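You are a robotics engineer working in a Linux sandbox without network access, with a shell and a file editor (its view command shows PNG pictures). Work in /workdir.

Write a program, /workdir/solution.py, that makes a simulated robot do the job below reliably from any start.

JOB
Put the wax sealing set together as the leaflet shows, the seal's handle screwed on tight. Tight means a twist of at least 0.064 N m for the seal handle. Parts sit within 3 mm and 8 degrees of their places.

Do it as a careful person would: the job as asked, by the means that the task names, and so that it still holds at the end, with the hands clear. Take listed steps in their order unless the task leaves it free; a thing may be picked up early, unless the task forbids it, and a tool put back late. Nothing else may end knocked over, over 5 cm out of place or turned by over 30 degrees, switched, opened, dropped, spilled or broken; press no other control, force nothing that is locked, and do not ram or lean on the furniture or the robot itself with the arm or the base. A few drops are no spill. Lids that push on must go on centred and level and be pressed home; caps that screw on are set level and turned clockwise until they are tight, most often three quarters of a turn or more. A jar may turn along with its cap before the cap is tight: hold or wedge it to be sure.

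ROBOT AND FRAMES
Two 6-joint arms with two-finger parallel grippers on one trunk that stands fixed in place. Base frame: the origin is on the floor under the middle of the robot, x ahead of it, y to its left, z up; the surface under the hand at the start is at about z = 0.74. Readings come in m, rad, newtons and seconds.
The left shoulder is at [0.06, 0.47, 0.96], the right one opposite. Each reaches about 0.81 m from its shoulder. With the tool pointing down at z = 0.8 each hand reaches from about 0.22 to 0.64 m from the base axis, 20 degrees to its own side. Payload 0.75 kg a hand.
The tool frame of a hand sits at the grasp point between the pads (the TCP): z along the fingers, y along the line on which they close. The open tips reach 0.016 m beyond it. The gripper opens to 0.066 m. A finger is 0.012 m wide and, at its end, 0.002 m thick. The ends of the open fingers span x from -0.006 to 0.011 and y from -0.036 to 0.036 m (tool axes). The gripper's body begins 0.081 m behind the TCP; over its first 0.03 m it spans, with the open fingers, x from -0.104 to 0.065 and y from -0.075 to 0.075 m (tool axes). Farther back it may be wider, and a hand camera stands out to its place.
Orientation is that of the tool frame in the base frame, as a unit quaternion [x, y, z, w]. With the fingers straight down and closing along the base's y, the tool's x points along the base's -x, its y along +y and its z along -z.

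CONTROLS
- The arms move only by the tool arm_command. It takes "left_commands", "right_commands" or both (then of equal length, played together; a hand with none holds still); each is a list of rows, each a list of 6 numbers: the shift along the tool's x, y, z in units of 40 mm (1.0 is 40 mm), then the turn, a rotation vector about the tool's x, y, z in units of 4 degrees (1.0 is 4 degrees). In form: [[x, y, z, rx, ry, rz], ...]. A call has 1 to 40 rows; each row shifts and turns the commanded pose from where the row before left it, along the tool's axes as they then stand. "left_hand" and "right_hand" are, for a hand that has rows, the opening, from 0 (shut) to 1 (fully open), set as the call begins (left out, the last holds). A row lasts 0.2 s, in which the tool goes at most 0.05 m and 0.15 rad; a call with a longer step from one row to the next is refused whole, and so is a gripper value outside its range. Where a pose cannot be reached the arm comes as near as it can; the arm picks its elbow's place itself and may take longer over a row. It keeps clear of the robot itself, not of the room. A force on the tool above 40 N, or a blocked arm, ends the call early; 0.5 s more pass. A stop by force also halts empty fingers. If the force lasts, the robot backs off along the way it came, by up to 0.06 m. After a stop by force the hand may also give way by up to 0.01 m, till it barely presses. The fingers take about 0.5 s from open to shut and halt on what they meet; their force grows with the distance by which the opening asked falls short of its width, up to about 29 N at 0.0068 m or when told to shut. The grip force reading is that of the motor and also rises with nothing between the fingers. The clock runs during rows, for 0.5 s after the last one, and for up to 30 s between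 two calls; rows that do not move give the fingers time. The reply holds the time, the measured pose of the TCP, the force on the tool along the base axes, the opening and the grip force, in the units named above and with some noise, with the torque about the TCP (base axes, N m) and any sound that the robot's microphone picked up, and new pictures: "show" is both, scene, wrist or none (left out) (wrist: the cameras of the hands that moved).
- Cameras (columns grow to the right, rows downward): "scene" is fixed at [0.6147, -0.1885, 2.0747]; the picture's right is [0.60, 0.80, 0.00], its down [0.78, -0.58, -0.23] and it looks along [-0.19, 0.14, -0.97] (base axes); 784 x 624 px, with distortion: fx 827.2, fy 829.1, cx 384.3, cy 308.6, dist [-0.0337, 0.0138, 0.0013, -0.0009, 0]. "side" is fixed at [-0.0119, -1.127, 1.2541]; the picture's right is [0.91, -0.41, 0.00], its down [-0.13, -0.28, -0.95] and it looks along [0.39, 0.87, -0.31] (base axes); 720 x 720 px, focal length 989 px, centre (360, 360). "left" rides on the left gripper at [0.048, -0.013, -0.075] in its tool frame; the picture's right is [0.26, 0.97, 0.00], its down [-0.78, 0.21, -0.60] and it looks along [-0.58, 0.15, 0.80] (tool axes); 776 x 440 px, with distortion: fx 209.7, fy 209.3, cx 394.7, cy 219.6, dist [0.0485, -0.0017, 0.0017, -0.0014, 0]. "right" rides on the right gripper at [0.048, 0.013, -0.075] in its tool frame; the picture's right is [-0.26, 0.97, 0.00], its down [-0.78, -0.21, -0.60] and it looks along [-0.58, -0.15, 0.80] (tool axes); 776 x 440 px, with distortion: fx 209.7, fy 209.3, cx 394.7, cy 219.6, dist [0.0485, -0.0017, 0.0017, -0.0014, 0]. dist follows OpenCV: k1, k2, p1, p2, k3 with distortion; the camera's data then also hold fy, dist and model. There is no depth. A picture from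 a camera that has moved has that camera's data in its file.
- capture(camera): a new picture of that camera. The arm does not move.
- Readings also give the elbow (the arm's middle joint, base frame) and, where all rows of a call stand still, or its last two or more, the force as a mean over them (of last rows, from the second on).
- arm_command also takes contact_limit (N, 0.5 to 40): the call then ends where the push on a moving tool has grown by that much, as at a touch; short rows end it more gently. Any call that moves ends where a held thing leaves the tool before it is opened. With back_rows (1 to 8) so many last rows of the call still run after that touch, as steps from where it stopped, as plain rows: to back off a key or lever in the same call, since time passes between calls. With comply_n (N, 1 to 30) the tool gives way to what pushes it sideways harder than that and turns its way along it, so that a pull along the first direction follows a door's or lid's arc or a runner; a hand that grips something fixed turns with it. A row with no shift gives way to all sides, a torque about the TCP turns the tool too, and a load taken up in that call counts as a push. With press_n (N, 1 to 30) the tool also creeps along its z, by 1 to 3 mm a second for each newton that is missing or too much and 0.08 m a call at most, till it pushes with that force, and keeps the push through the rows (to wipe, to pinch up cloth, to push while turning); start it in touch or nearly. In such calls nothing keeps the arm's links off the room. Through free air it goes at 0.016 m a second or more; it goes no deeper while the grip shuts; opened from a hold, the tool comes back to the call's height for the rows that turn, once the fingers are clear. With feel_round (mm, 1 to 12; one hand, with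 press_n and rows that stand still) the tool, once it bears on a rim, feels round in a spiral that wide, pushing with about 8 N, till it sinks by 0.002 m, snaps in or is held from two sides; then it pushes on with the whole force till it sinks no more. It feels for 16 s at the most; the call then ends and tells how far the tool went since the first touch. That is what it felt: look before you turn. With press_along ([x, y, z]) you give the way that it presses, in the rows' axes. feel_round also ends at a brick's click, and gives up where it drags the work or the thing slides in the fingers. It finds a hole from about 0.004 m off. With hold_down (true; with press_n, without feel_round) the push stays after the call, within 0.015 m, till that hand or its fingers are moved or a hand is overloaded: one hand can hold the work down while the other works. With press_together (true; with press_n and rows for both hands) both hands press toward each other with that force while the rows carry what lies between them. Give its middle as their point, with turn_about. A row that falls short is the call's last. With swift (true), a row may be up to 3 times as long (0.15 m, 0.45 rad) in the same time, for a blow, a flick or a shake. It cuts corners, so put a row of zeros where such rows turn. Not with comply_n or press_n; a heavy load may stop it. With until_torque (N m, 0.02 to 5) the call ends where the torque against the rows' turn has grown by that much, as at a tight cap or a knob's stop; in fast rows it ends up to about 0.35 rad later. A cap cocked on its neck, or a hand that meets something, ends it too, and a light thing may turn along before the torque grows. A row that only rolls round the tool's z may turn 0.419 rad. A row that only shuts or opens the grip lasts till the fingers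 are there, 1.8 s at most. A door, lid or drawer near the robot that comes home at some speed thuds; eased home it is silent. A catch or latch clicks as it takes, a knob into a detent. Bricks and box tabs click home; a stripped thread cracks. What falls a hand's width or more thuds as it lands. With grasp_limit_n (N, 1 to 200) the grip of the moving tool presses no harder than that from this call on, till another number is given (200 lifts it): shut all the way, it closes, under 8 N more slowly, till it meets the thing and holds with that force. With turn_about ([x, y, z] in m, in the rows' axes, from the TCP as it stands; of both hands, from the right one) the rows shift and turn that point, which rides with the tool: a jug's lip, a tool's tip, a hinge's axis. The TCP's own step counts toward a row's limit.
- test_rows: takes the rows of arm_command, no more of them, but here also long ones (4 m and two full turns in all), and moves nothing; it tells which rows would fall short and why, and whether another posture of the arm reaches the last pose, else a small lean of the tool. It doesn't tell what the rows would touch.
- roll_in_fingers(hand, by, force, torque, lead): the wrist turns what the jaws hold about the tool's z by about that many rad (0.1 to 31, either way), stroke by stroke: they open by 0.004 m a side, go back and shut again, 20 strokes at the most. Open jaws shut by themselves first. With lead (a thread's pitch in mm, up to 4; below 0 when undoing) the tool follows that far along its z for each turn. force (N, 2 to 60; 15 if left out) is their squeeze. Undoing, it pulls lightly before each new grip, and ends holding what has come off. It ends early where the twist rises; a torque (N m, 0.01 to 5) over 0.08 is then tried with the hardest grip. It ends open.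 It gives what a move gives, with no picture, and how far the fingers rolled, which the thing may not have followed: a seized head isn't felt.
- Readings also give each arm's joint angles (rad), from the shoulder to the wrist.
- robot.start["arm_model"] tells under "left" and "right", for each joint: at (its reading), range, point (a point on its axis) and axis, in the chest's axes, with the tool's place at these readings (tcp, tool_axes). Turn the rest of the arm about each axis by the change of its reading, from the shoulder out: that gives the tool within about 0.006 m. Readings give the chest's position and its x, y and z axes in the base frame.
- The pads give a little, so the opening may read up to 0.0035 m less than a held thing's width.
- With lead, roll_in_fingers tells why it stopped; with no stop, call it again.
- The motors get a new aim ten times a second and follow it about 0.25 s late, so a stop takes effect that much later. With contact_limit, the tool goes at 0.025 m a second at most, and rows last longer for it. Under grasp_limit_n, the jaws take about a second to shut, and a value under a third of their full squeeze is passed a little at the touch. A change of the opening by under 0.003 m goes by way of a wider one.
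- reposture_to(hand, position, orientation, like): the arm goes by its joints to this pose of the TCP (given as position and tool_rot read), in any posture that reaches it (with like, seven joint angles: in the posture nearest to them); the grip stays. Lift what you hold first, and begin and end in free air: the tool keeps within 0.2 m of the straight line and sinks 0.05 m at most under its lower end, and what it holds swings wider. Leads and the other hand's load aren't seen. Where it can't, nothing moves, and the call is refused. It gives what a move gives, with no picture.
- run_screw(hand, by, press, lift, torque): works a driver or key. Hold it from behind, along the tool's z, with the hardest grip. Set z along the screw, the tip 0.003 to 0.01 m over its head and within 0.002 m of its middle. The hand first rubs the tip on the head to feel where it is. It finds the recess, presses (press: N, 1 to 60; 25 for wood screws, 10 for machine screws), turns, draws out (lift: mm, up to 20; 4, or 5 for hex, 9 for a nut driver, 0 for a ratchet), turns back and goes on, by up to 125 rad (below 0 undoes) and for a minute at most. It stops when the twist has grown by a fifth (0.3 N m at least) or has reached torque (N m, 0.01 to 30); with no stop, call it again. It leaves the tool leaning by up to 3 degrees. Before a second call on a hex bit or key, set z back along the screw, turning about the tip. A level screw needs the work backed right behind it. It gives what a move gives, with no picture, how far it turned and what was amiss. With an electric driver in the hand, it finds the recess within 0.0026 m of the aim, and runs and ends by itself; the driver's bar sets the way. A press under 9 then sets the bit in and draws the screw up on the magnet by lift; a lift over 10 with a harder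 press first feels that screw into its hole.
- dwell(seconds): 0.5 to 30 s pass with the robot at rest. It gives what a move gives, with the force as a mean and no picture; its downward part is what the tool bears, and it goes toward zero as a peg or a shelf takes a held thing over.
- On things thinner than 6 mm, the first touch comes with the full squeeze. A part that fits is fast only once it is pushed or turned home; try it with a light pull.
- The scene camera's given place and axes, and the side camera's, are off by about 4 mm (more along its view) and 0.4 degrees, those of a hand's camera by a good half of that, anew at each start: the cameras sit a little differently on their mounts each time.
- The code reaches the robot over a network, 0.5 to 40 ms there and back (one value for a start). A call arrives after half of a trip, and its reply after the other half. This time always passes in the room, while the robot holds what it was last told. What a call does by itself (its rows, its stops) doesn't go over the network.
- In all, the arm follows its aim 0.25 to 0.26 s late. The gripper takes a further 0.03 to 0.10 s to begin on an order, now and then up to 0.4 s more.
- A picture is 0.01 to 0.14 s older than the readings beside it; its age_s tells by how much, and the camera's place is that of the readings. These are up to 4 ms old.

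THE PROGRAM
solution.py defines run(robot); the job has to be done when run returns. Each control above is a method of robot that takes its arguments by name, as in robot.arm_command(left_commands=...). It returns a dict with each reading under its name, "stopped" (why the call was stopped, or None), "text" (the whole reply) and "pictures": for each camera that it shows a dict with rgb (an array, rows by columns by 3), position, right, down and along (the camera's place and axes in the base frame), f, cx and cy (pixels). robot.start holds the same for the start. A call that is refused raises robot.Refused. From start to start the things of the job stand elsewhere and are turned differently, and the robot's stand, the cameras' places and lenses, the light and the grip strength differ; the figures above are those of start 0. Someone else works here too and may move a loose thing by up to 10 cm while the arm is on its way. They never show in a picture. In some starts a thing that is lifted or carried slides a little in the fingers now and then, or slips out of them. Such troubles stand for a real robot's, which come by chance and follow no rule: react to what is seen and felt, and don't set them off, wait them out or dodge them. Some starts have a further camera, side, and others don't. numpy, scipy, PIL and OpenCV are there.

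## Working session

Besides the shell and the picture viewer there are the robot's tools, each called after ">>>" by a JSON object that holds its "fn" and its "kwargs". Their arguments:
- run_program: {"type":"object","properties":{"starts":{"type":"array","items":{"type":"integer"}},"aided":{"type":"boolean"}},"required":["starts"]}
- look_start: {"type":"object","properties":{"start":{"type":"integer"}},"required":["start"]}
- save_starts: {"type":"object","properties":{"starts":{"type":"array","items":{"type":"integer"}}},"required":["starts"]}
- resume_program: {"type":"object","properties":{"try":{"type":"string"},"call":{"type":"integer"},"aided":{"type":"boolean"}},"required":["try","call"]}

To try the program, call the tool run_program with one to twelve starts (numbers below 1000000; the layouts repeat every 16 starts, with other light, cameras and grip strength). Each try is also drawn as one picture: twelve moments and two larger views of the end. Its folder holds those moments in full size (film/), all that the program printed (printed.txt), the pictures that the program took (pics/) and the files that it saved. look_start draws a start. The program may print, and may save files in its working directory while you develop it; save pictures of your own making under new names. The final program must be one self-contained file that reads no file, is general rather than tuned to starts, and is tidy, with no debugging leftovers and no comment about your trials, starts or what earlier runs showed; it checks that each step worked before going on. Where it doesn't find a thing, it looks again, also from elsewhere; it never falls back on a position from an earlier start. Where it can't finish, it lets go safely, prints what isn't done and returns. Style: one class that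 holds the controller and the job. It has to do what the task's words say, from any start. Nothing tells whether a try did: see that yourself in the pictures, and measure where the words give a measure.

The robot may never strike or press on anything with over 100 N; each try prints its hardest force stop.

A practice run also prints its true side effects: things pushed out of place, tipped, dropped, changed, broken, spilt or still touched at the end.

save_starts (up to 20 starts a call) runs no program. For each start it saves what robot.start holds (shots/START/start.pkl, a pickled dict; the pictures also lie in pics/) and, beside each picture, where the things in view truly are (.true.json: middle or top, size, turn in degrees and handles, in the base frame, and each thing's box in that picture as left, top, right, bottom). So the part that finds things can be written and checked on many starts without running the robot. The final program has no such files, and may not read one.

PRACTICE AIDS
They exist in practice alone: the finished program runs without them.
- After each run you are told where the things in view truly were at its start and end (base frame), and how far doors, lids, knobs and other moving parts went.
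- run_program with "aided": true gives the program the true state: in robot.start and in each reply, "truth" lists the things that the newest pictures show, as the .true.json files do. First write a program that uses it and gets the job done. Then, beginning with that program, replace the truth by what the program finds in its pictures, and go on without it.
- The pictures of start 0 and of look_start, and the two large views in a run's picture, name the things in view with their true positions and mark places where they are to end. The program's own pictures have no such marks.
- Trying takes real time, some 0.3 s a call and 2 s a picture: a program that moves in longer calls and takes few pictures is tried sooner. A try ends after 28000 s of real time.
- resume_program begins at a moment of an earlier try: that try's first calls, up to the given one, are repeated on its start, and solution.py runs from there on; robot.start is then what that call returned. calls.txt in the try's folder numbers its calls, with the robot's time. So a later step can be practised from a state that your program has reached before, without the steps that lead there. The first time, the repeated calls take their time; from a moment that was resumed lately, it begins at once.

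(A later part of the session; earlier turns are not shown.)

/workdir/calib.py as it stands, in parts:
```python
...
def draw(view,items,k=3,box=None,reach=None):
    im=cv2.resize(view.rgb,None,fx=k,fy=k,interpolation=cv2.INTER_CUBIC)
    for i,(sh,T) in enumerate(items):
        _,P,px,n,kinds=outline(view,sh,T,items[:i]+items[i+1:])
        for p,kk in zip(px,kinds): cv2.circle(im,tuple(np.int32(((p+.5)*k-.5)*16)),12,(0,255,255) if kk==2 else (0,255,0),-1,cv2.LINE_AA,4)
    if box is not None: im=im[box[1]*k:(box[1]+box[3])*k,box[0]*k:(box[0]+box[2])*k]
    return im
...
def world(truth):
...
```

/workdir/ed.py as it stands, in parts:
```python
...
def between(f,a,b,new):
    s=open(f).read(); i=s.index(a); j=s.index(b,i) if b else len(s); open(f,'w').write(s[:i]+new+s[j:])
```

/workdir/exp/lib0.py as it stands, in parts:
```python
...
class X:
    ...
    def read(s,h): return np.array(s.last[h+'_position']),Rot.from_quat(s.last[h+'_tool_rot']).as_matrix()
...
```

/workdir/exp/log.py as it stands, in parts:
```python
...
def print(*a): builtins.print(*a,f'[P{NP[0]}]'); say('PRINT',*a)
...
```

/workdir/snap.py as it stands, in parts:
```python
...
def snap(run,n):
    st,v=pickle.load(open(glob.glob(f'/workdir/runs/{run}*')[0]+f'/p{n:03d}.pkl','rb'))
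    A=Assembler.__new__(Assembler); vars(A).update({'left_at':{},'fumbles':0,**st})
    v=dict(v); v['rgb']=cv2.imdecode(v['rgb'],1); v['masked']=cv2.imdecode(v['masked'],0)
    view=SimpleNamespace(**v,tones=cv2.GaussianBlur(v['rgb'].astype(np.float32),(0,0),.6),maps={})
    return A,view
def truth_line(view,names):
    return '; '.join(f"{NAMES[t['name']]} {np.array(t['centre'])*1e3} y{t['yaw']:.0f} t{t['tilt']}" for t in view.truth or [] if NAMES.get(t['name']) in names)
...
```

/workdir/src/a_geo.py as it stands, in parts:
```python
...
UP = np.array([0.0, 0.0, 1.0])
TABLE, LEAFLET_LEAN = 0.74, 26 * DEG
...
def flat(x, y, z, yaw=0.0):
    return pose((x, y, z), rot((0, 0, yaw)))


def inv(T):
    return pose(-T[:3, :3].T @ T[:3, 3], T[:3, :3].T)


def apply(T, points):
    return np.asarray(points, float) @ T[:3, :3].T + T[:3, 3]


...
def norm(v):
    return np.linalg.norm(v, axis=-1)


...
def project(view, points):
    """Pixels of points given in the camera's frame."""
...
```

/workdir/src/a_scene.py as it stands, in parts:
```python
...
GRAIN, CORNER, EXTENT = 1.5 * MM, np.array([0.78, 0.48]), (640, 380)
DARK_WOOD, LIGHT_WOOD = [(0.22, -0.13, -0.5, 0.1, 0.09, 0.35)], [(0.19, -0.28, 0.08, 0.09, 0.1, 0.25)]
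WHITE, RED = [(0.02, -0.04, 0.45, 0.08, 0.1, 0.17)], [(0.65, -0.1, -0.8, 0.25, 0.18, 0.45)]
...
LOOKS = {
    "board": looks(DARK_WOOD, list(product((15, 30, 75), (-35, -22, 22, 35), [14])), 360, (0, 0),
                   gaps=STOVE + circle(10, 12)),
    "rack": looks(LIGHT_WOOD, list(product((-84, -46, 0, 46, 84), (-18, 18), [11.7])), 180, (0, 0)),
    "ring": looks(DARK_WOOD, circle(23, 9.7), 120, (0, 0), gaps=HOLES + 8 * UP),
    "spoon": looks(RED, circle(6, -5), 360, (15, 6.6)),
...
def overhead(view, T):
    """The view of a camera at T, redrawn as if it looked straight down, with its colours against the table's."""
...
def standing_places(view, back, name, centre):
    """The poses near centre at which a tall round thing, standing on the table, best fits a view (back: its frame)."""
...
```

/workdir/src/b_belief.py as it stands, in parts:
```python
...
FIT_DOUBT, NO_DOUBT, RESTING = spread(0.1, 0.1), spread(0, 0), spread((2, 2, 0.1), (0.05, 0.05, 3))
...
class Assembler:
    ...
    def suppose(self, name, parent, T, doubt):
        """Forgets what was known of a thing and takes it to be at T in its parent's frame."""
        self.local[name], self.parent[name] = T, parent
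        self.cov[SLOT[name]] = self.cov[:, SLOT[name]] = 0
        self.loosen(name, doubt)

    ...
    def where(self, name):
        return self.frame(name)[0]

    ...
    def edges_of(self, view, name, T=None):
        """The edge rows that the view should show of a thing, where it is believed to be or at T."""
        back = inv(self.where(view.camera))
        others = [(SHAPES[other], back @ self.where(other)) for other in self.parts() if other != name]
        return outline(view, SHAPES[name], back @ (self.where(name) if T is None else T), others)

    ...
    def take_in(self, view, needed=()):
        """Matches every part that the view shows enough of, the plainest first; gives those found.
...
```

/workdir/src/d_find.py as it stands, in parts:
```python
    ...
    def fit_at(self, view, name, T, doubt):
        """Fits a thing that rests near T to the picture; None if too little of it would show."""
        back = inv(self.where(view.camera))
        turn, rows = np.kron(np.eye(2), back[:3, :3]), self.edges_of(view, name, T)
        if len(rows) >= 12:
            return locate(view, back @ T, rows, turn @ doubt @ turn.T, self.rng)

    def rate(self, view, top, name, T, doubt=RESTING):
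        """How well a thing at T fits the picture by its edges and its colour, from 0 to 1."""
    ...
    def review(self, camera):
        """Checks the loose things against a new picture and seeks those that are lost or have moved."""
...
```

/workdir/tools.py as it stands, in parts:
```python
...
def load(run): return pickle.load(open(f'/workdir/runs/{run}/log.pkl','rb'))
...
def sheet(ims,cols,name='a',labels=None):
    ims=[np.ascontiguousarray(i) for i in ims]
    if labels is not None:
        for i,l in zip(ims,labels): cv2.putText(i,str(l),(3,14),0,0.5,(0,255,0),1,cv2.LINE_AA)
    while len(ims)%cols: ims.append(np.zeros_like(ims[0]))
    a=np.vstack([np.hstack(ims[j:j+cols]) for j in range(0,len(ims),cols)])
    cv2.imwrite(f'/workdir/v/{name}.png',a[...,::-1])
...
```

```bash
cd /workdir && cat t19.py t23.py t18.py dev.py exp/drop.py exp/log.py exp/truth.py brief.py ed.py; ls runs | tr '\n' ' '
```

```text
from snap import *
run,n,name=sys.argv[1],int(sys.argv[2]),' '.join(sys.argv[3:])
A,view=snap(run,n); A.left_at={name:A.where(name)[:3,3]} if name in A.local else {}; A.capture=lambda c:view
_rate=Assembler.rate; R=[]
def rate(s,view,top,nm,T,d=RESTING):
    r=_rate(s,view,top,nm,T,d)
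    if nm==name:
        f=s.fit_at(view,nm,T,d); R.append((r,f.share if f else 0,T[:3,3]*1e3,tilt_of(T)))
    return r
Assembler.rate=rate
A.review(view.camera.split()[0])
for r in sorted(R,key=lambda r:-r[0]-r[1]/100)[:4]: print('%.2f %.2f'%r[:2],*r[2:])
print(truth_line(view,[name.split()[0]]), A.lost,apply(A.where(name),LOOKS[name].patches.mean(0))*1e3,np.degrees(tilt_of(A.where(name))))
sheet([draw(A,view,2,None,False)],1)
# margins of the finder in logged scene pictures: true score against best wrong score
from snap import *
_rate=Assembler.rate; R=[]
def rate(s,view,top,nm,T,d=RESTING):
    r=_rate(s,view,top,nm,T,d); at=apply(T,LOOKS[nm].patches.mean(0))
    px=np.clip(np.rint(project(top,apply(inv(top.given)@T,LOOKS[nm].patches))).astype(int),0,np.array(EXTENT)-1)
    R.append((nm,r*s.odds(nm,T),at,np.median(top.colours[px[:,1],px[:,0]],0),T,d,r)); return r
Assembler.rate=rate
for f in sorted(x for a in sys.argv[1:] for x in glob.glob(f'runs/{a}*/p001.pkl')):
    run=f.split('/')[1]; A,view=snap(run,1); A.capture=lambda c:view; R.clear(); A.review('scene'); out=[]
    W=world(view.truth); ps=[W[p] for p in PILLARS if p in W]
    W['rack']=flat(*np.mean([p[:3,3] for p in ps],0))
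    for n in LOOKS:
        if n in PILLARS or n not in W: continue
        c=apply(W[n],LOOKS[n].patches.mean(0))[:2]; rs=[r for r in R if r[0]==n]; near=lambda r:norm(r[2][:2]-c)<(.04 if n=='rack' else .018)
        good=max([r for r in rs if near(r)],key=lambda r:r[1],default=None); bad=max([r[1] for r in rs if not near(r) and r[4][2,3]<TABLE+.016 and A.come_to_rest(n,r[4],A.where('scene')[:3,3]) is None and r[1]>.15],default=0)
        if good is None: out.append(f'{n}:none')
        elif good[1]<.5 or bad>.6*good[1]: out.append(f'{n}:{good[1]:.2f}/{bad:.2f} sh{A.fit_at(view,n,good[4],good[5]).share:.2f} {good[3]}')
    if any(A.parent.get(p)!='rack' for p in PILLARS): out.append('PILLARS')
    if out: print(run,*out,flush=True)
# scene finder on the first scene picture of logged runs
from snap import *
for f in sorted(x for a in sys.argv[1:] for x in glob.glob(f'runs/{a}*/p001.pkl')):
    run=f.split('/')[1]
    st,v=pickle.load(open(f,'rb'))
    A=Assembler.__new__(Assembler); vars(A).update(st); A.fumbles=0; A.left_at={}
    v=dict(v); v['rgb']=cv2.imdecode(v['rgb'],1); v['masked']=cv2.imdecode(v['masked'],0)
    view=SimpleNamespace(**v,tones=cv2.GaussianBlur(v['rgb'].astype(np.float32),(0,0),.6),maps={})
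    A.capture=lambda c:view; A.review('scene'); out=[]
    if not view.truth: print(run,'no truth',A.lost); continue
    W=world(view.truth); e0=(A.where('board')-W['board'])[:2,3] if 'board' in A.local and 'board' in W else 0
    for n in LOOKS:
        if n in A.lost: out.append(f'{n}:LOST'); continue
        if n[:4]=='pill':
            if A.parent[n]!='rack' or min([norm(A.where(n)[:2,3]-W[m][:2,3]-e0) for m in PILLARS if m in W])>.005: out.append(f'{n}:WRONG')
            continue
        if n not in W: out.append(f'{n}:?'); continue
        T=A.where(n); d=norm(T[:2,3]-W[n][:2,3]-e0)*1e3; p=LOOKS[n].period; y=np.degrees(wrap(yaw_of(T)-yaw_of(W[n]),p)) if p else 0
        if d>4 or abs(y)>5 or tilt_of(T)>.3: out.append(f'{n}:{d:.0f}mm,{y:.0f}deg,tilt{tilt_of(T):.1f}')
    print(run,f'{A.leaflet:.3f}',*out,flush=True)
import glob,pickle,json,time,sys
exec(''.join(open(f).read() for f in sorted(glob.glob('/workdir/src/*.py'))))
from tools import *
np.set_printoptions(precision=2,suppress=True,linewidth=170)
exec(open('/workdir/exp/truth.py').read())
def draw(A,view,k=2,box=None,mask=True):
    im=cv2.resize(view.rgb,None,fx=k,fy=k,interpolation=cv2.INTER_CUBIC); back=inv(A.where(view.camera))
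    if mask:
        m=cv2.resize(view.masked,None,fx=k,fy=k,interpolation=cv2.INTER_NEAREST); im[(cv2.dilate(m,np.ones((3,3)))-m)>0]=(80,80,255)
    for n in A.parts():
        rows=A.edges_of(view,n)
        for p in project(view,apply(back@A.where(n),rows[:,0])): cv2.circle(im,tuple(np.int32(((p+.5)*k-.5)*16)),10,(0,255,255),-1,cv2.LINE_AA,4)
    if box is not None: im=im[int(box[1]*k):int((box[1]+box[3])*k),int(box[0]*k):int((box[0]+box[2])*k)]
    return im if view.camera=='scene' else im[::-1,::-1]


# ---- practice: let each rod fall once, soon after it is lifted, and stop when it is in its place
_travel=Assembler.travel; _undone=Assembler.undone; DROPPED=set(); RNG=np.random.default_rng(int(time.time()*1e3)%100000)
ONLY=('pillar','handle'); CAP=1500
def travel(s,hand,goal,width=None):
    n=s.held(hand)
    if n and n.startswith(ONLY) and n not in DROPPED:
        DROPPED.add(n); T=s.where(hand); far=RNG.choice([0,.03,.08])
        if far: _travel(s,hand,nudge(T,np.r_[unit(gap(T,goal)[:3]*[1,1,0])*far+.01*UP,0,0,0]))
        w=s.width(hand); s.grip(hand,w+.002); s.glide(hand,nudge(s.where(hand),np.r_[RNG.normal(size=2)*.008,.035,0,0,0]),.04); s.grip(hand,0)
        raise RuntimeError('DROP '+n)
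    return _travel(s,hand,goal,width)
def undone(s):
    u=[n for n in _undone(s) if n.startswith(ONLY+('head',))]
    s.tight=not u; return u
Assembler.travel=travel; Assembler.undone=undone


# ---- development logging
import pickle,functools,time,copy,traceback,builtins
np.set_printoptions(precision=1,suppress=True,linewidth=200)
LOG=open('log.txt','w'); DEPTH=[0]; NP=[0]; CALLS=[0]; REC=[]; NOTES=[]; T0=time.time(); SIM=[0]
def say(*a): builtins.print(' '*DEPTH[0]+' '.join(map(str,a)),file=LOG,flush=True)
def print(*a): builtins.print(*a,f'[P{NP[0]}]'); say('PRINT',*a)
def mmdeg(g): return np.array(g)*([1e3]*3+[57.3]*3)
def short(a):
    if isinstance(a,np.ndarray) and a.shape==(4,4): return str(a[:3,3]*1e3)+f'/{np.degrees(yaw_of(a)):.0f}/{np.degrees(tilt_of(a)):.0f}'
    if isinstance(a,np.ndarray): return str(a*1e3) if a.size<7 else f'..{len(a)}'
    if isinstance(a,float): return f'{a:.4g}'
    if isinstance(a,dict): return ' '.join(f'{k}={short(v)}' for k,v in a.items())
    if isinstance(a,SimpleNamespace): return '..' if hasattr(a,'rgb') else short(vars(a))
    if isinstance(a,(list,tuple)): return '..' if len(a)>3 else ','.join(map(short,a))
    return str(a)
def traced(name):
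    f=getattr(Assembler,name)
    def g(s,*a,**k):
        say(f'>{name}',*map(short,a),short(k),f'#{CALLS[0]} t{SIM[0]:.0f}/{time.time()-T0:.0f}'); DEPTH[0]+=1
        try: r=f(s,*a,**k)
        finally: DEPTH[0]-=1
        if r is not None: say(f'<{name}',short(r))
        return r
    setattr(Assembler,name,g)
def overlay(A,view,k=2):
    im=cv2.resize(view.rgb,None,fx=k,fy=k,interpolation=cv2.INTER_CUBIC); back=inv(A.where(view.camera))
    for n in A.parts():
        for p in project(view,apply(back@A.where(n),A.edges_of(view,n)[::2,0])): cv2.circle(im,tuple(np.int32(((p+.5)*k-.5)*16)),12,(0,255,255),-1,cv2.LINE_AA,4)
    return im if view.camera=='scene' else im[::-1,::-1]
class Spy:
    def __init__(s,r): s.r=r; s.start=r.start; s.truth=None; s.Refused=r.Refused
    def __getattr__(s,n):
        def f(**k):
            rep=getattr(s.r,n)(**k); CALLS[0]+=1; SIM[0]=rep.get('time',SIM[0])
            if rep.get('truth'): s.truth=rep['truth']
            if rep.get('stopped'): say('STOPPED',rep['stopped'])
            for l in rep['text'].split('\n'):
                if l.strip() and not l.startswith(('time','left_','right_','chest','truth','left joints allow','right joints allow')) and n!='capture': say('TEXT',l[:300])
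            return rep
        return f
_take_in=Assembler.take_in; _measure=Assembler.measure; _accept=Assembler.accept; _send=Assembler.send; _creep=Assembler.creep; _spot=Assembler.spot; _follow=Assembler.follow; _plan=Assembler.plan; _init=Assembler.__init__; _finish=Assembler.finish
def tag(name): return name[:3]+(name[-1] if name[-1].isdigit() else "")
def measure(s,view,name,rows,extra=NO_DOUBT):
    r=_measure(s,view,name,rows,extra); NOTES.append((f'{tag(name)}/{len(rows)}:' if extra is NO_DOUBT else '+')+f'{r.share*100:.0f}'); return r
def accept(s,view,name,fit):
    d=gap(s.relative(name,view.camera)[0],fit.pose); _accept(s,view,name,fit)
    if norm(d[:3])>2.5*MM or fit.extra.any(): NOTES.append(f'({norm(d[:3])*1e3:.0f}mm{"W" if fit.extra.any() else ""})')
def state_of(s):
    state={k:copy.deepcopy(v) for k,v in vars(s).items() if k not in('robot','view','reply')}; state['reply']={k:v for k,v in s.reply.items() if k!='pictures'}; return state
def brief(T): return f'{T[:3,3]*1e3} ax{np.degrees(T[:2,2])} yaw{np.degrees(yaw_of(T)):.1f}'
def take_in(s,view,needed=()):
    NP[0]+=1
    pickle.dump((state_of(s),{**{k:(cv2.imencode('.png',v)[1] if k in('rgb','masked') else v) for k,v in vars(view).items() if k not in('tones','maps')},'needed':needed,'truth':s.robot.truth}),open(f'p{NP[0]:03d}.pkl','wb'))
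    r=_take_in(s,view,needed)
    say(f'P{NP[0]} #{CALLS[0]}',' '.join(NOTES).replace(' +','+').replace(' (','(')); NOTES.clear()
    h=view.camera.split()[0]; n=s.held(h) if h in SIDES else None
    if n: say('  held',n,brief(s.local[n]),'on board',brief(inv(s.where('board'))@s.where(n)),'w',s.width(h))
    for n in needed:
        if s.parent[n]=='board': say('  ',n,'on board',brief(s.local[n]),f'board {brief(s.where("board"))}' if n=='handle' else '')
    return r
def send(s,hand,aims,*a,**k):
    try: return _send(s,hand,aims,*a,**k)
    finally: REC.append((CALLS[0],hand,s.aim[hand].copy(),s.joints[hand].copy(),{k:v for k,v in s.reply.items() if k.startswith(hand)}))
def creep(s,hand,miss,point,*a,**k):
    p=apply(s.where(hand),point); r=_creep(s,hand,miss,point,*a,**k); R=s.reply
    say('c',miss[:3]*1e3,'went',(apply(s.where(hand),point)-p)*1e3,'F',np.array(R[hand+'_contact_force'])); return r
def follow(s,hand,path,still=0,push=0.,**k):
    _follow(s,hand,path,still,push,**k)
    if push:
        R=s.reply; T=forward(hand,s.joints[hand])[0]
        say('s',mmdeg(gap(T@pose(PAD),forward(hand,path[-1])[0]@pose(PAD))),'Fz',R[hand+'_contact_force'][2],'Tz %.0f'%(np.array(R[hand+'_ft_torque'])@T[:3,2]*1e3),'w',R[hand+'_grip_width'])
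def spot(s,view,top,name):
    r=_spot(s,view,top,name); say('spot',name,r and (s.parent[name],brief(s.where(name)))); return r
def plan(s,name,start,ends):
    r=_plan(s,name,start,ends)
    if DEPTH[0]<2: say('plan',name,short(r))
    return r
def init(s,robot): _init(s,Spy(robot))
def finish(s):
    _finish(s); pickle.dump(REC,open('log.pkl','wb')); pickle.dump(state_of(s),open('end.pkl','wb')); say('END',SIM[0],time.time()-T0)
Assembler.measure=measure; Assembler.accept=accept; Assembler.take_in=take_in; Assembler.send=send; Assembler.creep=creep; Assembler.spot=spot; Assembler.follow=follow; Assembler.plan=plan; Assembler.__init__=init; Assembler.finish=finish
for n in 'take put sink grip settle screw plan_stopover plan_strokes survey fit stroke anchor recover align inspect set_down travel'.split(): traced(n)
_advance=Assembler.advance
def advance(s):
    if SIM[0]>CAP: s.finish(); raise SystemExit('time cap')
    if s.doubted: say('doubted',sorted(s.doubted))
    _advance(s)
Assembler.advance=advance
_run=run; CAP=1300
def run(robot):
    try: _run(robot)
    except SystemExit: print('CAP')

NAMES={'sealing set board':'board','tealight':'tealight','stove pillar':'pillar','stove ring':'ring','melting spoon':'spoon','square seal head':'head','seal handle':'handle','pillar rack':'rack'}
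def world(truth,raw=False):
    W={}; k=0
    for t in truth:
        n=NAMES.get(t['name'])
        if not n: continue
        T=flat(*t['centre'][:2],t['foot_top_z'][0],np.radians(t['yaw']))
        if n=='spoon': T[2,3]=0.755; T=T@pose((-0.0395,0,0))@pose(axes=rot((0,6.5*DEG,0)))
        if n=='pillar': k+=1; n=f'pillar {k}'; T[2,3]=.7447
        W[n]=(flat(*t['centre'],np.radians(t['yaw'])),t['tilt']) if raw else T
    return W
def seed(A,truth,noise=0,rng=None):
    for n,T in world(truth).items():
        if noise: T=nudge(T,rng.normal(size=6)*[noise*MM,noise*MM,0,0,0,noise*DEG])
        A.suppose(n,None,T,spread((2.5,2.5,.4 if n=='spoon' or n in PILLARS else .05),(1,1,3) if n=='spoon' else (.5,.5,1) if n in PILLARS else (.02,.02,3)))
import sys,re,glob
for d in sys.argv[1:]:
  for f in sorted(glob.glob(f'runs/{d}*/log.txt')):
    out=[]
    for l in open(f):
        s=l.strip(); t=re.search(r' t(\d+)/',s)
        if s.startswith('>fit'): w=s.split(); out.append(f' {w[1][:3]}{w[2] if w[2].isdigit() else ""}@{t[1]}')
        elif s.startswith('>take'): out.append(re.search(r'hand=(.)',s)[1]+str(180-int(re.search(r'grasp=\[[^\]]*\]/-?\d+/(\d+)',s)[1])))
        elif s.startswith('<take False'): out.append('*')
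        elif s.startswith('>put') and 'None' in s: out.append('_T')
        elif s.startswith('>sink'): out.append('.')
        elif s.startswith('<settle False'): out.append('~')
        elif s.startswith('>screw'): out.append(f' screw@{t[1]}')
        elif s.startswith('<plan_strokes'): out.append(s[14]+str(180-int(s.split('/')[-1].split(',')[0]))+'x'+s.split('..')[-1]+':')
        elif s.startswith('<stroke'): out.append('F' if 'True' in s else '-')
        elif s.startswith('>inspect'): out.append(' I')
        elif s.startswith('doubted'): out.append(' ?'+','.join(x[:3] for x in eval(s[8:])) if len(s)<60 else '')
        elif s.startswith('>survey'): out.append(' S')
        elif s.startswith('PRINT Step'): out.append(' !'+s[19:][-24:]+'!')
        elif s.startswith('END'): out.append(' END '+s.split()[1].split('.')[0])
    print(f.split('/')[1].replace('start',''),''.join(out))
G,S,B,C,D,H,J=['/workdir/src/'+x for x in('a_geo.py','a_scene.py','b_belief.py','c_move.py','d_find.py','e_hand.py','f_job.py')]
def sub(f,a,b,n=1):
    s=open(f).read(); assert s.count(a)>=1,(f,a); assert n==0 or s.count(a)==n,(f,a,s.count(a)); open(f,'w').write(s.replace(a,b))
def between(f,a,b,new):
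    s=open(f).read(); i=s.index(a); j=s.index(b,i) if b else len(s); open(f,'w').write(s[:i]+new+s[j:])
002_start10 003_start0 004_start0 004_start10 004_start7 005_start1 005_start2 006_start1 006_start2 007_start2 008_start2 009_start1 010_start1 011_start1 012_start1 013_start1 014_start1 015_start1 016_start1 018_start1 018_start3 019_start0 019_start10 019_start11 019_start12 019_start13 019_start2 019_start4 019_start5 019_start6 019_start7 019_start8 019_start9 020_start2 021_start0 021_start13 021_start14 021_start15 021_start17 021_start19 021_start28 021_start5 021_start7 021_start9 022_start14 022_start2 022_start20 022_start3 
```

```bash
cd /workdir && sed -n 328,402p src/a_geo.py; cat snap.py; cat tools.py | head -60
```

```text
def labellings(name, T):
    """The turns that leave a part at T as it is and suit its grips: a fallen rod gets its x axis down."""
    if name not in RODS or tilt_of(T) < 45 * DEG:
        return [pose()]
    roll = flat(0, 0, 0, np.arctan2(-T[2, 1], -T[2, 0]))
    return [roll, roll @ pose(56 * MM * UP, rot((np.pi, 0, 0)))][:1 + (name in PILLARS)]


def part(seat, turns, entry, ways):
    """How a part is handled (mm, degrees).

    seat: its place on the board; turns: by how much it may be turned there; entry: how far over its seat
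    it first meets the work; ways: its grips.
    """
    seats = [flat(*np.array(seat[:3], float) * MM, (seat[3] + turn) * DEG) for turn in range(0, 360, turns)]
    grasps, widths, costs = map(np.array, zip(*ways))
    return SimpleNamespace(seats=np.array(seats), turns=turns * DEG, entry=entry * MM,
                           grasps=grasps, widths=widths, costs=costs)


PARTS = {
    "tealight": part((-36, 0, 11.3, 0), 15, 2.7, grips((0, 0, 8), 37.5)),
    **{name: part((*(STOVE + at)[:2], 7, 0), 15, 7, grips((0, 0, 30), 12) + side_grips((28, 39), 12))
       for name, at in zip(PILLARS, HOLES)},
    "ring": part((-36, 0, 56, 0), 120, 7, grips((0, 0, 4), 25, aside=(-29.5, 29.5))),
    "spoon": part((-36, 0, 67.5, -35), 360, 12, grips((62, 0, -2), 11.4, (0, 180), rolls=range(-30, 31, 10))),
    "head": part((54, 0, 10.4, 0), 90, 3.6, grips((0, 0, 7.5), 24, (0, 90, 180, 270)) + grips((0, 0, 14.5), 4, cost=0.8)),
    "handle": part((54, 0, 27.3, 0), 15, 3.7, grips((0, 0, 43), 23.5) + side_grips([47], 23.5)),
}
UNDER = {"ring": PILLARS, "handle": ("head",)}
RING_HOLES = np.concatenate([piece.rims[len(piece.rims) // 2:] for piece in SHAPES["ring"].pieces[2:]])
KNOB, PAD, HANDLE_HOME = np.array([0, 0, 49]) * MM, np.array([0, 0, 8]) * MM, 23.4 * MM


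# ------------------------------------------------------------------ pictures

def make_view(picture):
    """A picture with its lens, the place given for it, and an empty mask of what hides the room."""
    u, _, v = np.linalg.svd(np.column_stack([picture["right"], picture["down"], picture["along"]]))
    rgb = np.asarray(picture["rgb"])
    return SimpleNamespace(
        rgb=rgb, size=np.array(rgb.shape[1::-1]), given=pose(picture["position"], u @ v),
        focal=np.array([picture["f"], picture.get("fy", picture["f"])]),
        centre=np.array([picture["cx"], picture["cy"]]), dist=np.array(picture.get("dist", np.zeros(5)), float),
        tones=cv2.GaussianBlur(rgb.astype(np.float32), (0, 0), 0.6), masked=np.zeros(rgb.shape[:2], np.uint8),
        maps={})


def project(view, points):
    """Pixels of points given in the camera's frame."""
    z = np.maximum(points[..., 2], 1e-3)
    x, y = np.clip(points[..., 0] / z, -3, 3), np.clip(points[..., 1] / z, -3, 3)
    k1, k2, p1, p2, k3 = view.dist
    r = x * x + y * y
    gain = 1 + r * (k1 + r * (k2 + r * k3))
    return np.stack([x * gain + 2 * p1 * x * y + p2 * (r + 2 * x * x),
                     y * gain + 2 * p2 * x * y + p1 * (r + 2 * y * y)], -1) * view.focal + view.centre


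def shows(view, pixels):
    index = np.clip(np.rint(pixels), 0, view.size - 1).astype(int)
    return ((pixels > 3) & (pixels < view.size - 4)).all(-1) & (view.masked[index[..., 1], index[..., 0]] == 0)


def mask_hull(view, points, margin):
    hull = cv2.convexHull(np.rint(project(view, points.reshape(-1, 3))).astype(np.int32))
    cv2.fillConvexPoly(view.masked, hull, 1)
    cv2.polylines(view.masked, [hull], True, 1, 2 * margin + 1)


def outline(view, body, T, others=()):
    """The edges that the view shows of a shape at T (camera frame), as rows of point, tangent, outward."""
    eye = inv(T)[:3, 3]
    stride = max(1, round(2.4 * norm(eye - (body.low + body.high) / 2) / view.focal[0] / MM))
    rims = body.rims[::stride]
from dev import *
def snap(run,n):
    st,v=pickle.load(open(glob.glob(f'/workdir/runs/{run}*')[0]+f'/p{n:03d}.pkl','rb'))
    A=Assembler.__new__(Assembler); vars(A).update({'left_at':{},'fumbles':0,**st})
    v=dict(v); v['rgb']=cv2.imdecode(v['rgb'],1); v['masked']=cv2.imdecode(v['masked'],0)
    view=SimpleNamespace(**v,tones=cv2.GaussianBlur(v['rgb'].astype(np.float32),(0,0),.6),maps={})
    return A,view
def truth_line(view,names):
    return '; '.join(f"{NAMES[t['name']]} {np.array(t['centre'])*1e3} y{t['yaw']:.0f} t{t['tilt']}" for t in view.truth or [] if NAMES.get(t['name']) in names)
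if __name__=='__main__':
    run=sys.argv[1]; ims=[]; ns=[int(a) for a in sys.argv[2:] if a.isdigit()]; names=[a for a in sys.argv[2:] if not a.isdigit()]
    for n in ns:
        A,view=snap(run,n); A.take_in(view,view.needed); print(n,truth_line(view,names))
        im=draw(A,view,2,None,False); 
        im=im[100:800,300:1250] if view.camera!='scene' else cv2.resize(im,(950,700),interpolation=cv2.INTER_AREA)
        ims.append(cv2.resize(im,None,fx=.66,fy=.66,interpolation=cv2.INTER_AREA) if len(ns)>2 else im)
    sheet(ims,2,labels=ns)
import pickle,cv2,numpy as np
def load(run): return pickle.load(open(f'/workdir/runs/{run}/log.pkl','rb'))
def pic(L,i):
    p=L[i]['pictures']; return p[list(p)[0]]
def sheet(ims,cols,name='a',labels=None):
    ims=[np.ascontiguousarray(i) for i in ims]
    if labels is not None:
        for i,l in zip(ims,labels): cv2.putText(i,str(l),(3,14),0,0.5,(0,255,0),1,cv2.LINE_AA)
    while len(ims)%cols: ims.append(np.zeros_like(ims[0]))
    a=np.vstack([np.hstack(ims[j:j+cols]) for j in range(0,len(ims),cols)])
    cv2.imwrite(f'/workdir/v/{name}.png',a[...,::-1])
def zoom(im,x,y,w,h,k): return cv2.resize(im[y:y+h,x:x+w],None,fx=k,fy=k,interpolation=cv2.INTER_CUBIC)
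```

View /workdir/start0/pics/000_scene.png

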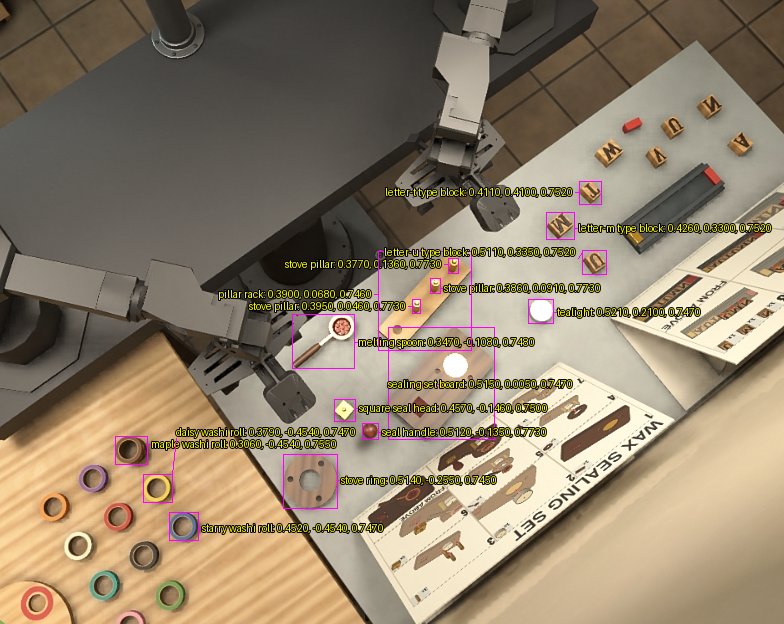

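```bash
cd /workdir && export OMP_NUM_THREADS=1 OPENBLAS_NUM_THREADS=1; ls shots | tr '\n' ' '; ls shots/20; cat > t24.py <<'E'
# true colours of the parts in logged first scene pictures
from snap import *
out={}
for f in sorted(x for a in sys.argv[1:] for x in glob.glob(f'runs/{a}*/p001.pkl')):
    run=f.split('/')[1]; A,view=snap(run,1); A.capture=lambda c:view; A.review('scene')
    top=overhead(view,A.where('scene'))
    for n in LOOKS:
        if n in A.lost: continue
        px=np.clip(np.rint(project(top,apply(inv(top.given)@A.where(n),LOOKS[n].patches))).astype(int),0,np.array(EXTENT)-1)
        c=top.colours[px[:,1],px[:,0]]
        out.setdefault(n[:6],[]).append((run,c))
pickle.dump(out,open('v/colours.pkl','wb'))
E
time python t24.py 019 021 022 018; python - <<'E'
import pickle,numpy as np
np.set_printoptions(precision=2,suppress=True,linewidth=170)
o=pickle.load(open('/workdir/v/colours.pkl','rb'))
for n,l in o.items():
    c=np.concatenate([x[1] for x in l]); print(n,len(l)); print(np.percentile(c,[2,10,50,90,98],axis=0).T)
E
```

```text
0 1 10 11 12 13 14 15 16 17 18 19 2 20 21 22 23 24 25 26 27 28 29 3 30 31 32 33 34 35 4 5 6 7 8 9 pics
start.pkl
Still running in the background as job /tmp/bash_jobs.1000/6d282e9b1578 (pid 1948).
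```

```bash
cd /workdir; J=/tmp/bash_jobs.1000/6d282e9b1578; ls $J; cat $J/rc $J/stdout $J/stderr; ps aux --sort=-%cpu | head -5
```

```text
pid
rc
stderr
stdout
waiter
0
0 1 10 11 12 13 14 15 16 17 18 19 2 20 21 22 23 24 25 26 27 28 29 3 30 31 32 33 34 35 4 5 6 7 8 9 pics
start.pkl
board 28
[[ 0.11  0.12  0.21  0.26  0.28]
 [-0.2  -0.18 -0.11 -0.05 -0.04]
 [-0.75 -0.65 -0.47 -0.23 -0.18]]
rack 28
[[ 0.08  0.13  0.19  0.2   0.21]
 [-0.43 -0.31 -0.27 -0.24 -0.21]
 [-0.03  0.02  0.09  0.14  0.16]]
ring 28
[[ 0.13  0.16  0.26  0.31  0.32]
 [-0.25 -0.22 -0.16 -0.08 -0.06]
 [-0.78 -0.69 -0.56 -0.34 -0.26]]
spoon 28
[[ 0.35  0.39  0.73  0.98  1.11]
 [-0.16 -0.14 -0.07 -0.02 -0.  ]
 [-1.57 -1.34 -0.97 -0.33 -0.23]]
tealig 28
[[-0.04 -0.03  0.01  0.03  0.04]
 [-0.08 -0.07 -0.05  0.05  0.09]
 [ 0.24  0.26  0.39  0.44  0.48]]
handle 28
[[ 0.28  0.35  0.49  0.64  0.68]
 [-0.22 -0.17 -0.1  -0.04 -0.03]
 [-0.97 -0.87 -0.54 -0.27 -0.11]]
head 26
[[-0.02 -0.01  0.23  0.3   0.31]
 [-1.11 -1.05 -0.95 -0.18 -0.05]
 [-0.58 -0.52  0.07  0.35  0.42]]
pillar 84
[[ 0.    0.05  0.25  0.43  0.44]
 [-1.31 -1.02 -0.67 -0.17 -0.08]
 [-0.68 -0.57 -0.25  0.23  0.37]]

real	13m44.792s
user	13m41.286s
sys	0m1.676s
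USER       PID %CPU %MEM    VSZ   RSS TTY      STAT START   TIME COMMAND
agent     2081  4.5  0.1   7112  4232 ?        R    23:23   0:00 ps aux --sort=-%cpu
root         1  0.4  0.2  61752 11032 ?        S<Ll 22:06   0:20 /process_api --firecracker-init --addr 0.0.0.0:2024 --max-ws-buffer-size 32768 --block-local-connections --log-vsock-port 5002 --control-vsock-port 5001 --listen-vsock-port 2024 --tcp-readiness-only --auth-required
root        42  0.1  0.0      0     0 ?        SN   22:06   0:06 [khugepaged]
```

```bash
cd /workdir && export OMP_NUM_THREADS=1 OPENBLAS_NUM_THREADS=1; cat > t25.py <<'E'
from snap import *
ims=[]
for run,n in [('022_start20',10),('022_start14',10),('022_start14',33)]:
    A,view=snap(run,n); print(run,view.camera,truth_line(view,['pillar']))
    top=overhead(view,A.where('scene'))
    for t in view.truth:
        if t['name']=='stove pillar' and t['centre'][2]<0.7705:
            T=flat(*t['centre'][:2],TABLE); c=project(view,apply(inv(A.where('scene')),T[:3,3]+.028*UP)).astype(int)
            v=draw(A,view,6,(c[0]-30,c[1]-30,60,60),False); ims.append(v)
            px=np.clip(np.rint(project(top,apply(inv(top.given)@T,LOOKS['pillar 1'].patches))).astype(int),0,np.array(EXTENT)-1)
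            print(t['centre'],t['tilt'],top.colours[px[:,1],px[:,0]].T)
sheet(ims,4)
E
python t25.py; cat > t26.py <<'E'
from snap import *
import cProfile,pstats
A,view=snap('021_start5',1); A.capture=lambda c:view
cProfile.run("A.review('scene')",'/tmp/p'); pstats.Stats('/tmp/p').sort_stats('cumtime').print_stats(18)
E
python t26.py | tail -26
```

```text
022_start20 scene pillar [426. 161. 773.] y-96 t0; pillar [420. 115. 773.] y-96 t0; pillar [484.  29. 768.] y-97 t0
[0.484, 0.029, 0.768] 0 [[ 0.14  0.09  0.05  0.05  0.03  0.14  0.08  0.05  0.08  0.07  0.14  0.11  0.06  0.04  0.07]
 [-0.35 -0.34 -0.29 -0.35 -0.31 -0.42 -0.34 -0.32 -0.5  -0.37 -0.33 -0.35 -0.3  -0.24 -0.34]
 [-0.74 -0.26  0.16  0.11  0.21 -0.47  0.04  0.24 -0.07 -0.01 -0.63 -0.38 -0.04  0.2   0.07]]
022_start14 scene pillar [448. 152. 773.] y-89 t0; pillar [519.  68. 768.] y-88 t0; pillar [450.  60. 773.] y-88 t0
[0.519, 0.068, 0.768] 0 [[ 0.15  0.07  0.07  0.1   0.1   0.08  0.07  0.08  0.08  0.08  0.07  0.05  0.05  0.03  0.03]
 [-0.26 -0.11 -0.12 -0.15 -0.15 -0.16 -0.09 -0.07 -0.06 -0.06 -0.12 -0.05 -0.03 -0.04 -0.04]
 [-0.43  0.19  0.24 -0.1  -0.1   0.12  0.29  0.07  0.11  0.11 -0.3   0.05  0.26  0.26  0.26]]
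022_start14 scene pillar [507. 101. 768.] y-89 t0; pillar [601.  28. 775.] y-59 t0; pillar [450.  60. 773.] y-88 t0
[0.507, 0.101, 0.768] 0 [[ 0.12  0.07  0.06  0.09  0.08  0.07  0.05  0.08  0.1   0.06  0.05  0.03  0.04  0.03  0.04]
 [-0.24 -0.1  -0.08 -0.14 -0.14 -0.16 -0.08 -0.1  -0.16 -0.06 -0.09 -0.05 -0.04 -0.04 -0.03]
 [-0.39  0.18  0.28 -0.    0.11 -0.02  0.3   0.12 -0.09  0.28 -0.14  0.1   0.32  0.27  0.31]]
         1600229 function calls (1597842 primitive calls) in 41.507 seconds

   Ordered by: cumulative time
   List reduced from 369 to 18 due to restriction <18>

   ncalls  tottime  percall  cumtime  percall filename:lineno(function)
      128    1.293    0.010   18.170    0.142 <string>:595(likely_places)
     1535   11.887    0.008   12.602    0.008 {built-in method builtins.sum}
      5/2    0.001    0.000   11.149    5.575 <string>:1125(spot)
   127/33    0.003    0.000   10.156    0.308 <string>:1097(resting_places)
      179    0.009    0.000    8.433    0.047 <string>:1046(fit_at)
      172    0.010    0.000    8.371    0.049 <string>:1053(rate)
      176    0.013    0.000    7.049    0.040 <string>:525(locate)
      176    0.143    0.001    4.937    0.028 <string>:480(search_edges)
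      401    1.363    0.003    4.504    0.011 <string>:464(edge_scores)
    13842    2.835    0.000    3.792    0.000 <string>:376(project)
      671    0.481    0.001    3.765    0.006 <string>:398(outline)
     1510    0.100    0.000    2.437    0.002 <string>:183(depth_in)
      176    0.126    0.001    1.757    0.010 <string>:503(fit_edges)
     4470    0.691    0.000    1.706    0.000 <string>:128(depth)
     1327    0.275    0.000    1.571    0.001 <string>:192(hidden_by)
      179    0.008    0.000    1.272    0.007 <string>:768(edges_of)
    18689    1.189    0.000    1.208    0.000 <string>:47(apply)
```

View /workdir/v/a.png

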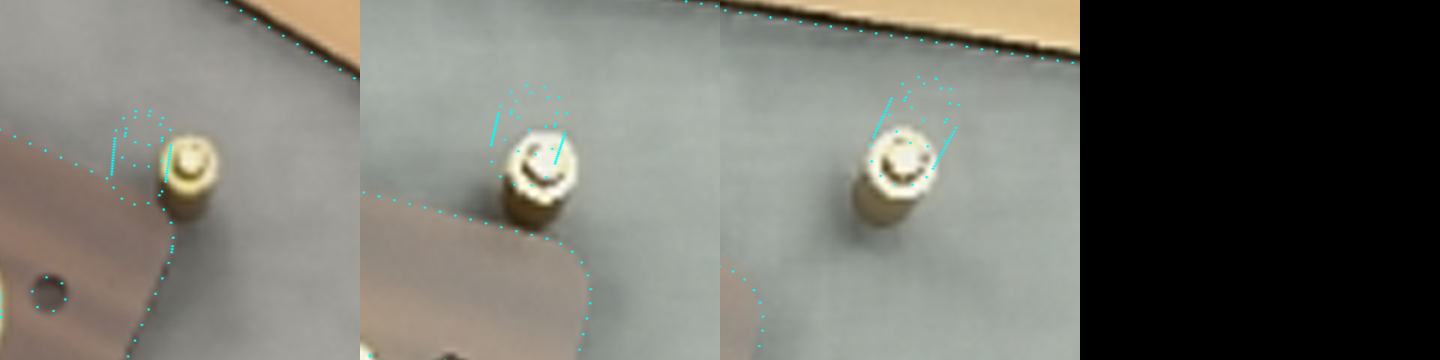

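```bash
cd /workdir && export OMP_NUM_THREADS=1 OPENBLAS_NUM_THREADS=1; python - <<'E'
from ed import *
between(S if 'DARK_WOOD, LIGHT_WOOD =' in open(S).read() else G,'WHITE, RED =','BARE =','''WHITE = [(0.01, -0.03, 0.4, 0.08, 0.12, 0.17)]
RED = [(0.5, -0.1, -0.55, 0.15, 0.15, 0.4), (0.85, -0.08, -1.1, 0.25, 0.15, 0.45)]
BRASS = [(0.25, -1.0, -0.1, 0.15, 0.3, 0.55), (0.08, -0.35, 0.1, 0.07, 0.15, 0.45), *WHITE]
''')
E
for a in "022_start20 10 pillar 1" "022_start14 10 pillar 1" "022_start14 33 pillar 2"; do echo $a; timeout 170 python t19.py $a; done
```

```text
022_start20 10 pillar 1
0.17 0.56 [444.97 130.94 757.68] 1.5736820776998184
0.15 0.63 [604.34 -33.62 740.  ] 0.0
0.15 0.60 [605.84 -15.62 740.  ] 0.0
0.11 0.71 [614.84 -27.62 740.  ] 0.0
pillar [426. 161. 773.] y-96 t0; pillar [420. 115. 773.] y-96 t0; pillar [484.  29. 768.] y-97 t0 {'pillar 1'} [496.18  22.06 842.24] 0.27351886069498105
022_start14 10 pillar 1
0.48 0.65 [514.76  67.42 740.  ] 0.0
0.15 0.62 [581.91   6.41 754.  ] 0.0
0.14 0.54 [459.95 161.72 773.9 ] 0.5991384898957192
0.12 0.46 [472.19  -1.06 752.  ] 0.0
pillar [448. 152. 773.] y-89 t0; pillar [519.  68. 768.] y-88 t0; pillar [450.  60. 773.] y-88 t0 set() [514.86  67.26 768.  ] 0.0008294695486507431
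022_start14 33 pillar 2
0.24 0.70 [512.56  96.72 740.  ] 0.0
0.23 0.61 [595.01  39.91 790.8 ] 0.5412933269231663
0.19 0.59 [458.18  -1.75 752.  ] 0.0
0.14 0.41 [444.86  -3.23 752.  ] 0.0
pillar [507. 101. 768.] y-89 t0; pillar [601.  28. 775.] y-59 t0; pillar [450.  60. 773.] y-88 t0 set() [512.49  96.39 768.  ] 0.0023874914094098
```

```bash
cd /workdir && export OMP_NUM_THREADS=1 OPENBLAS_NUM_THREADS=1; cat > t27.py <<'E'
from snap import *
ims=[]
for run,n,name in [('022_start20',10,'pillar 1'),('022_start14',10,'pillar 1'),('022_start14',33,'pillar 2')]:
    A,view=snap(run,n); A.take_in(view); A.left_at={name:A.where(name)[:3,3]}
    top=overhead(view,A.where('scene')); W=world(view.truth); e=(A.where('board')-W['board'])[:2,3]
    t=[t for t in view.truth if t['name']=='stove pillar' and t['centre'][2]<0.7705][0]; c=t['centre'][:2]+e
    P=list(standing_places(view,inv(A.where('scene')),name,A.left_at[name]))
    print(run,c*1e3,[int(norm(T[:2,3]-c)*1e3) for T in P])
    for T in [flat(*c,TABLE)]+[T for T in P if norm(T[:2,3]-c)<.012]:
        f=A.fit_at(view,name,T,RESTING); print('  ',T[:2,3]*1e3,len(A.edges_of(view,name,T)),round(f.share,2),(A.where('scene')@f.pose)[:3,3]*1e3,round(A.rate(view,top,name,T),2))
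    f=A.fit_at(view,name,flat(*c,TABLE),RESTING); A.suppose(name,None,A.where('scene')@f.pose,NO_DOUBT)
    p=project(view,apply(f.pose,.028*UP)).astype(int); ims.append(draw(A,view,10,(p[0]-20,p[1]-20,40,40),False))
sheet(ims,3)
E
python t27.py
```

```text
022_start20 [482.68  29.3 ] [82, 57, 66, 143, 17, 170, 166, 137, 152, 50, 131, 108, 82, 79, 160]
   [482.68  29.3 ] 54 0.89 [482.7   29.37 740.  ] 0.68
022_start14 [519.05  66.24] [111, 93, 97, 69, 2, 75, 58, 109, 102, 85, 83, 134, 158, 56, 150]
   [519.05  66.24] 56 0.88 [519.13  66.51 740.  ] 0.48
   [517.04  67.19] 54 0.91 [519.07  66.51 740.  ] 0.52
022_start14 [507.89  99.73] [117, 5, 114, 71, 121, 128, 136, 83, 107, 118, 131, 145, 138, 122, 79]
   [507.89  99.73] 55 0.62 [511.88  96.6  740.  ] 0.2
   [512.45  96.99] 54 0.69 [512.47  96.37 740.  ] 0.24
```

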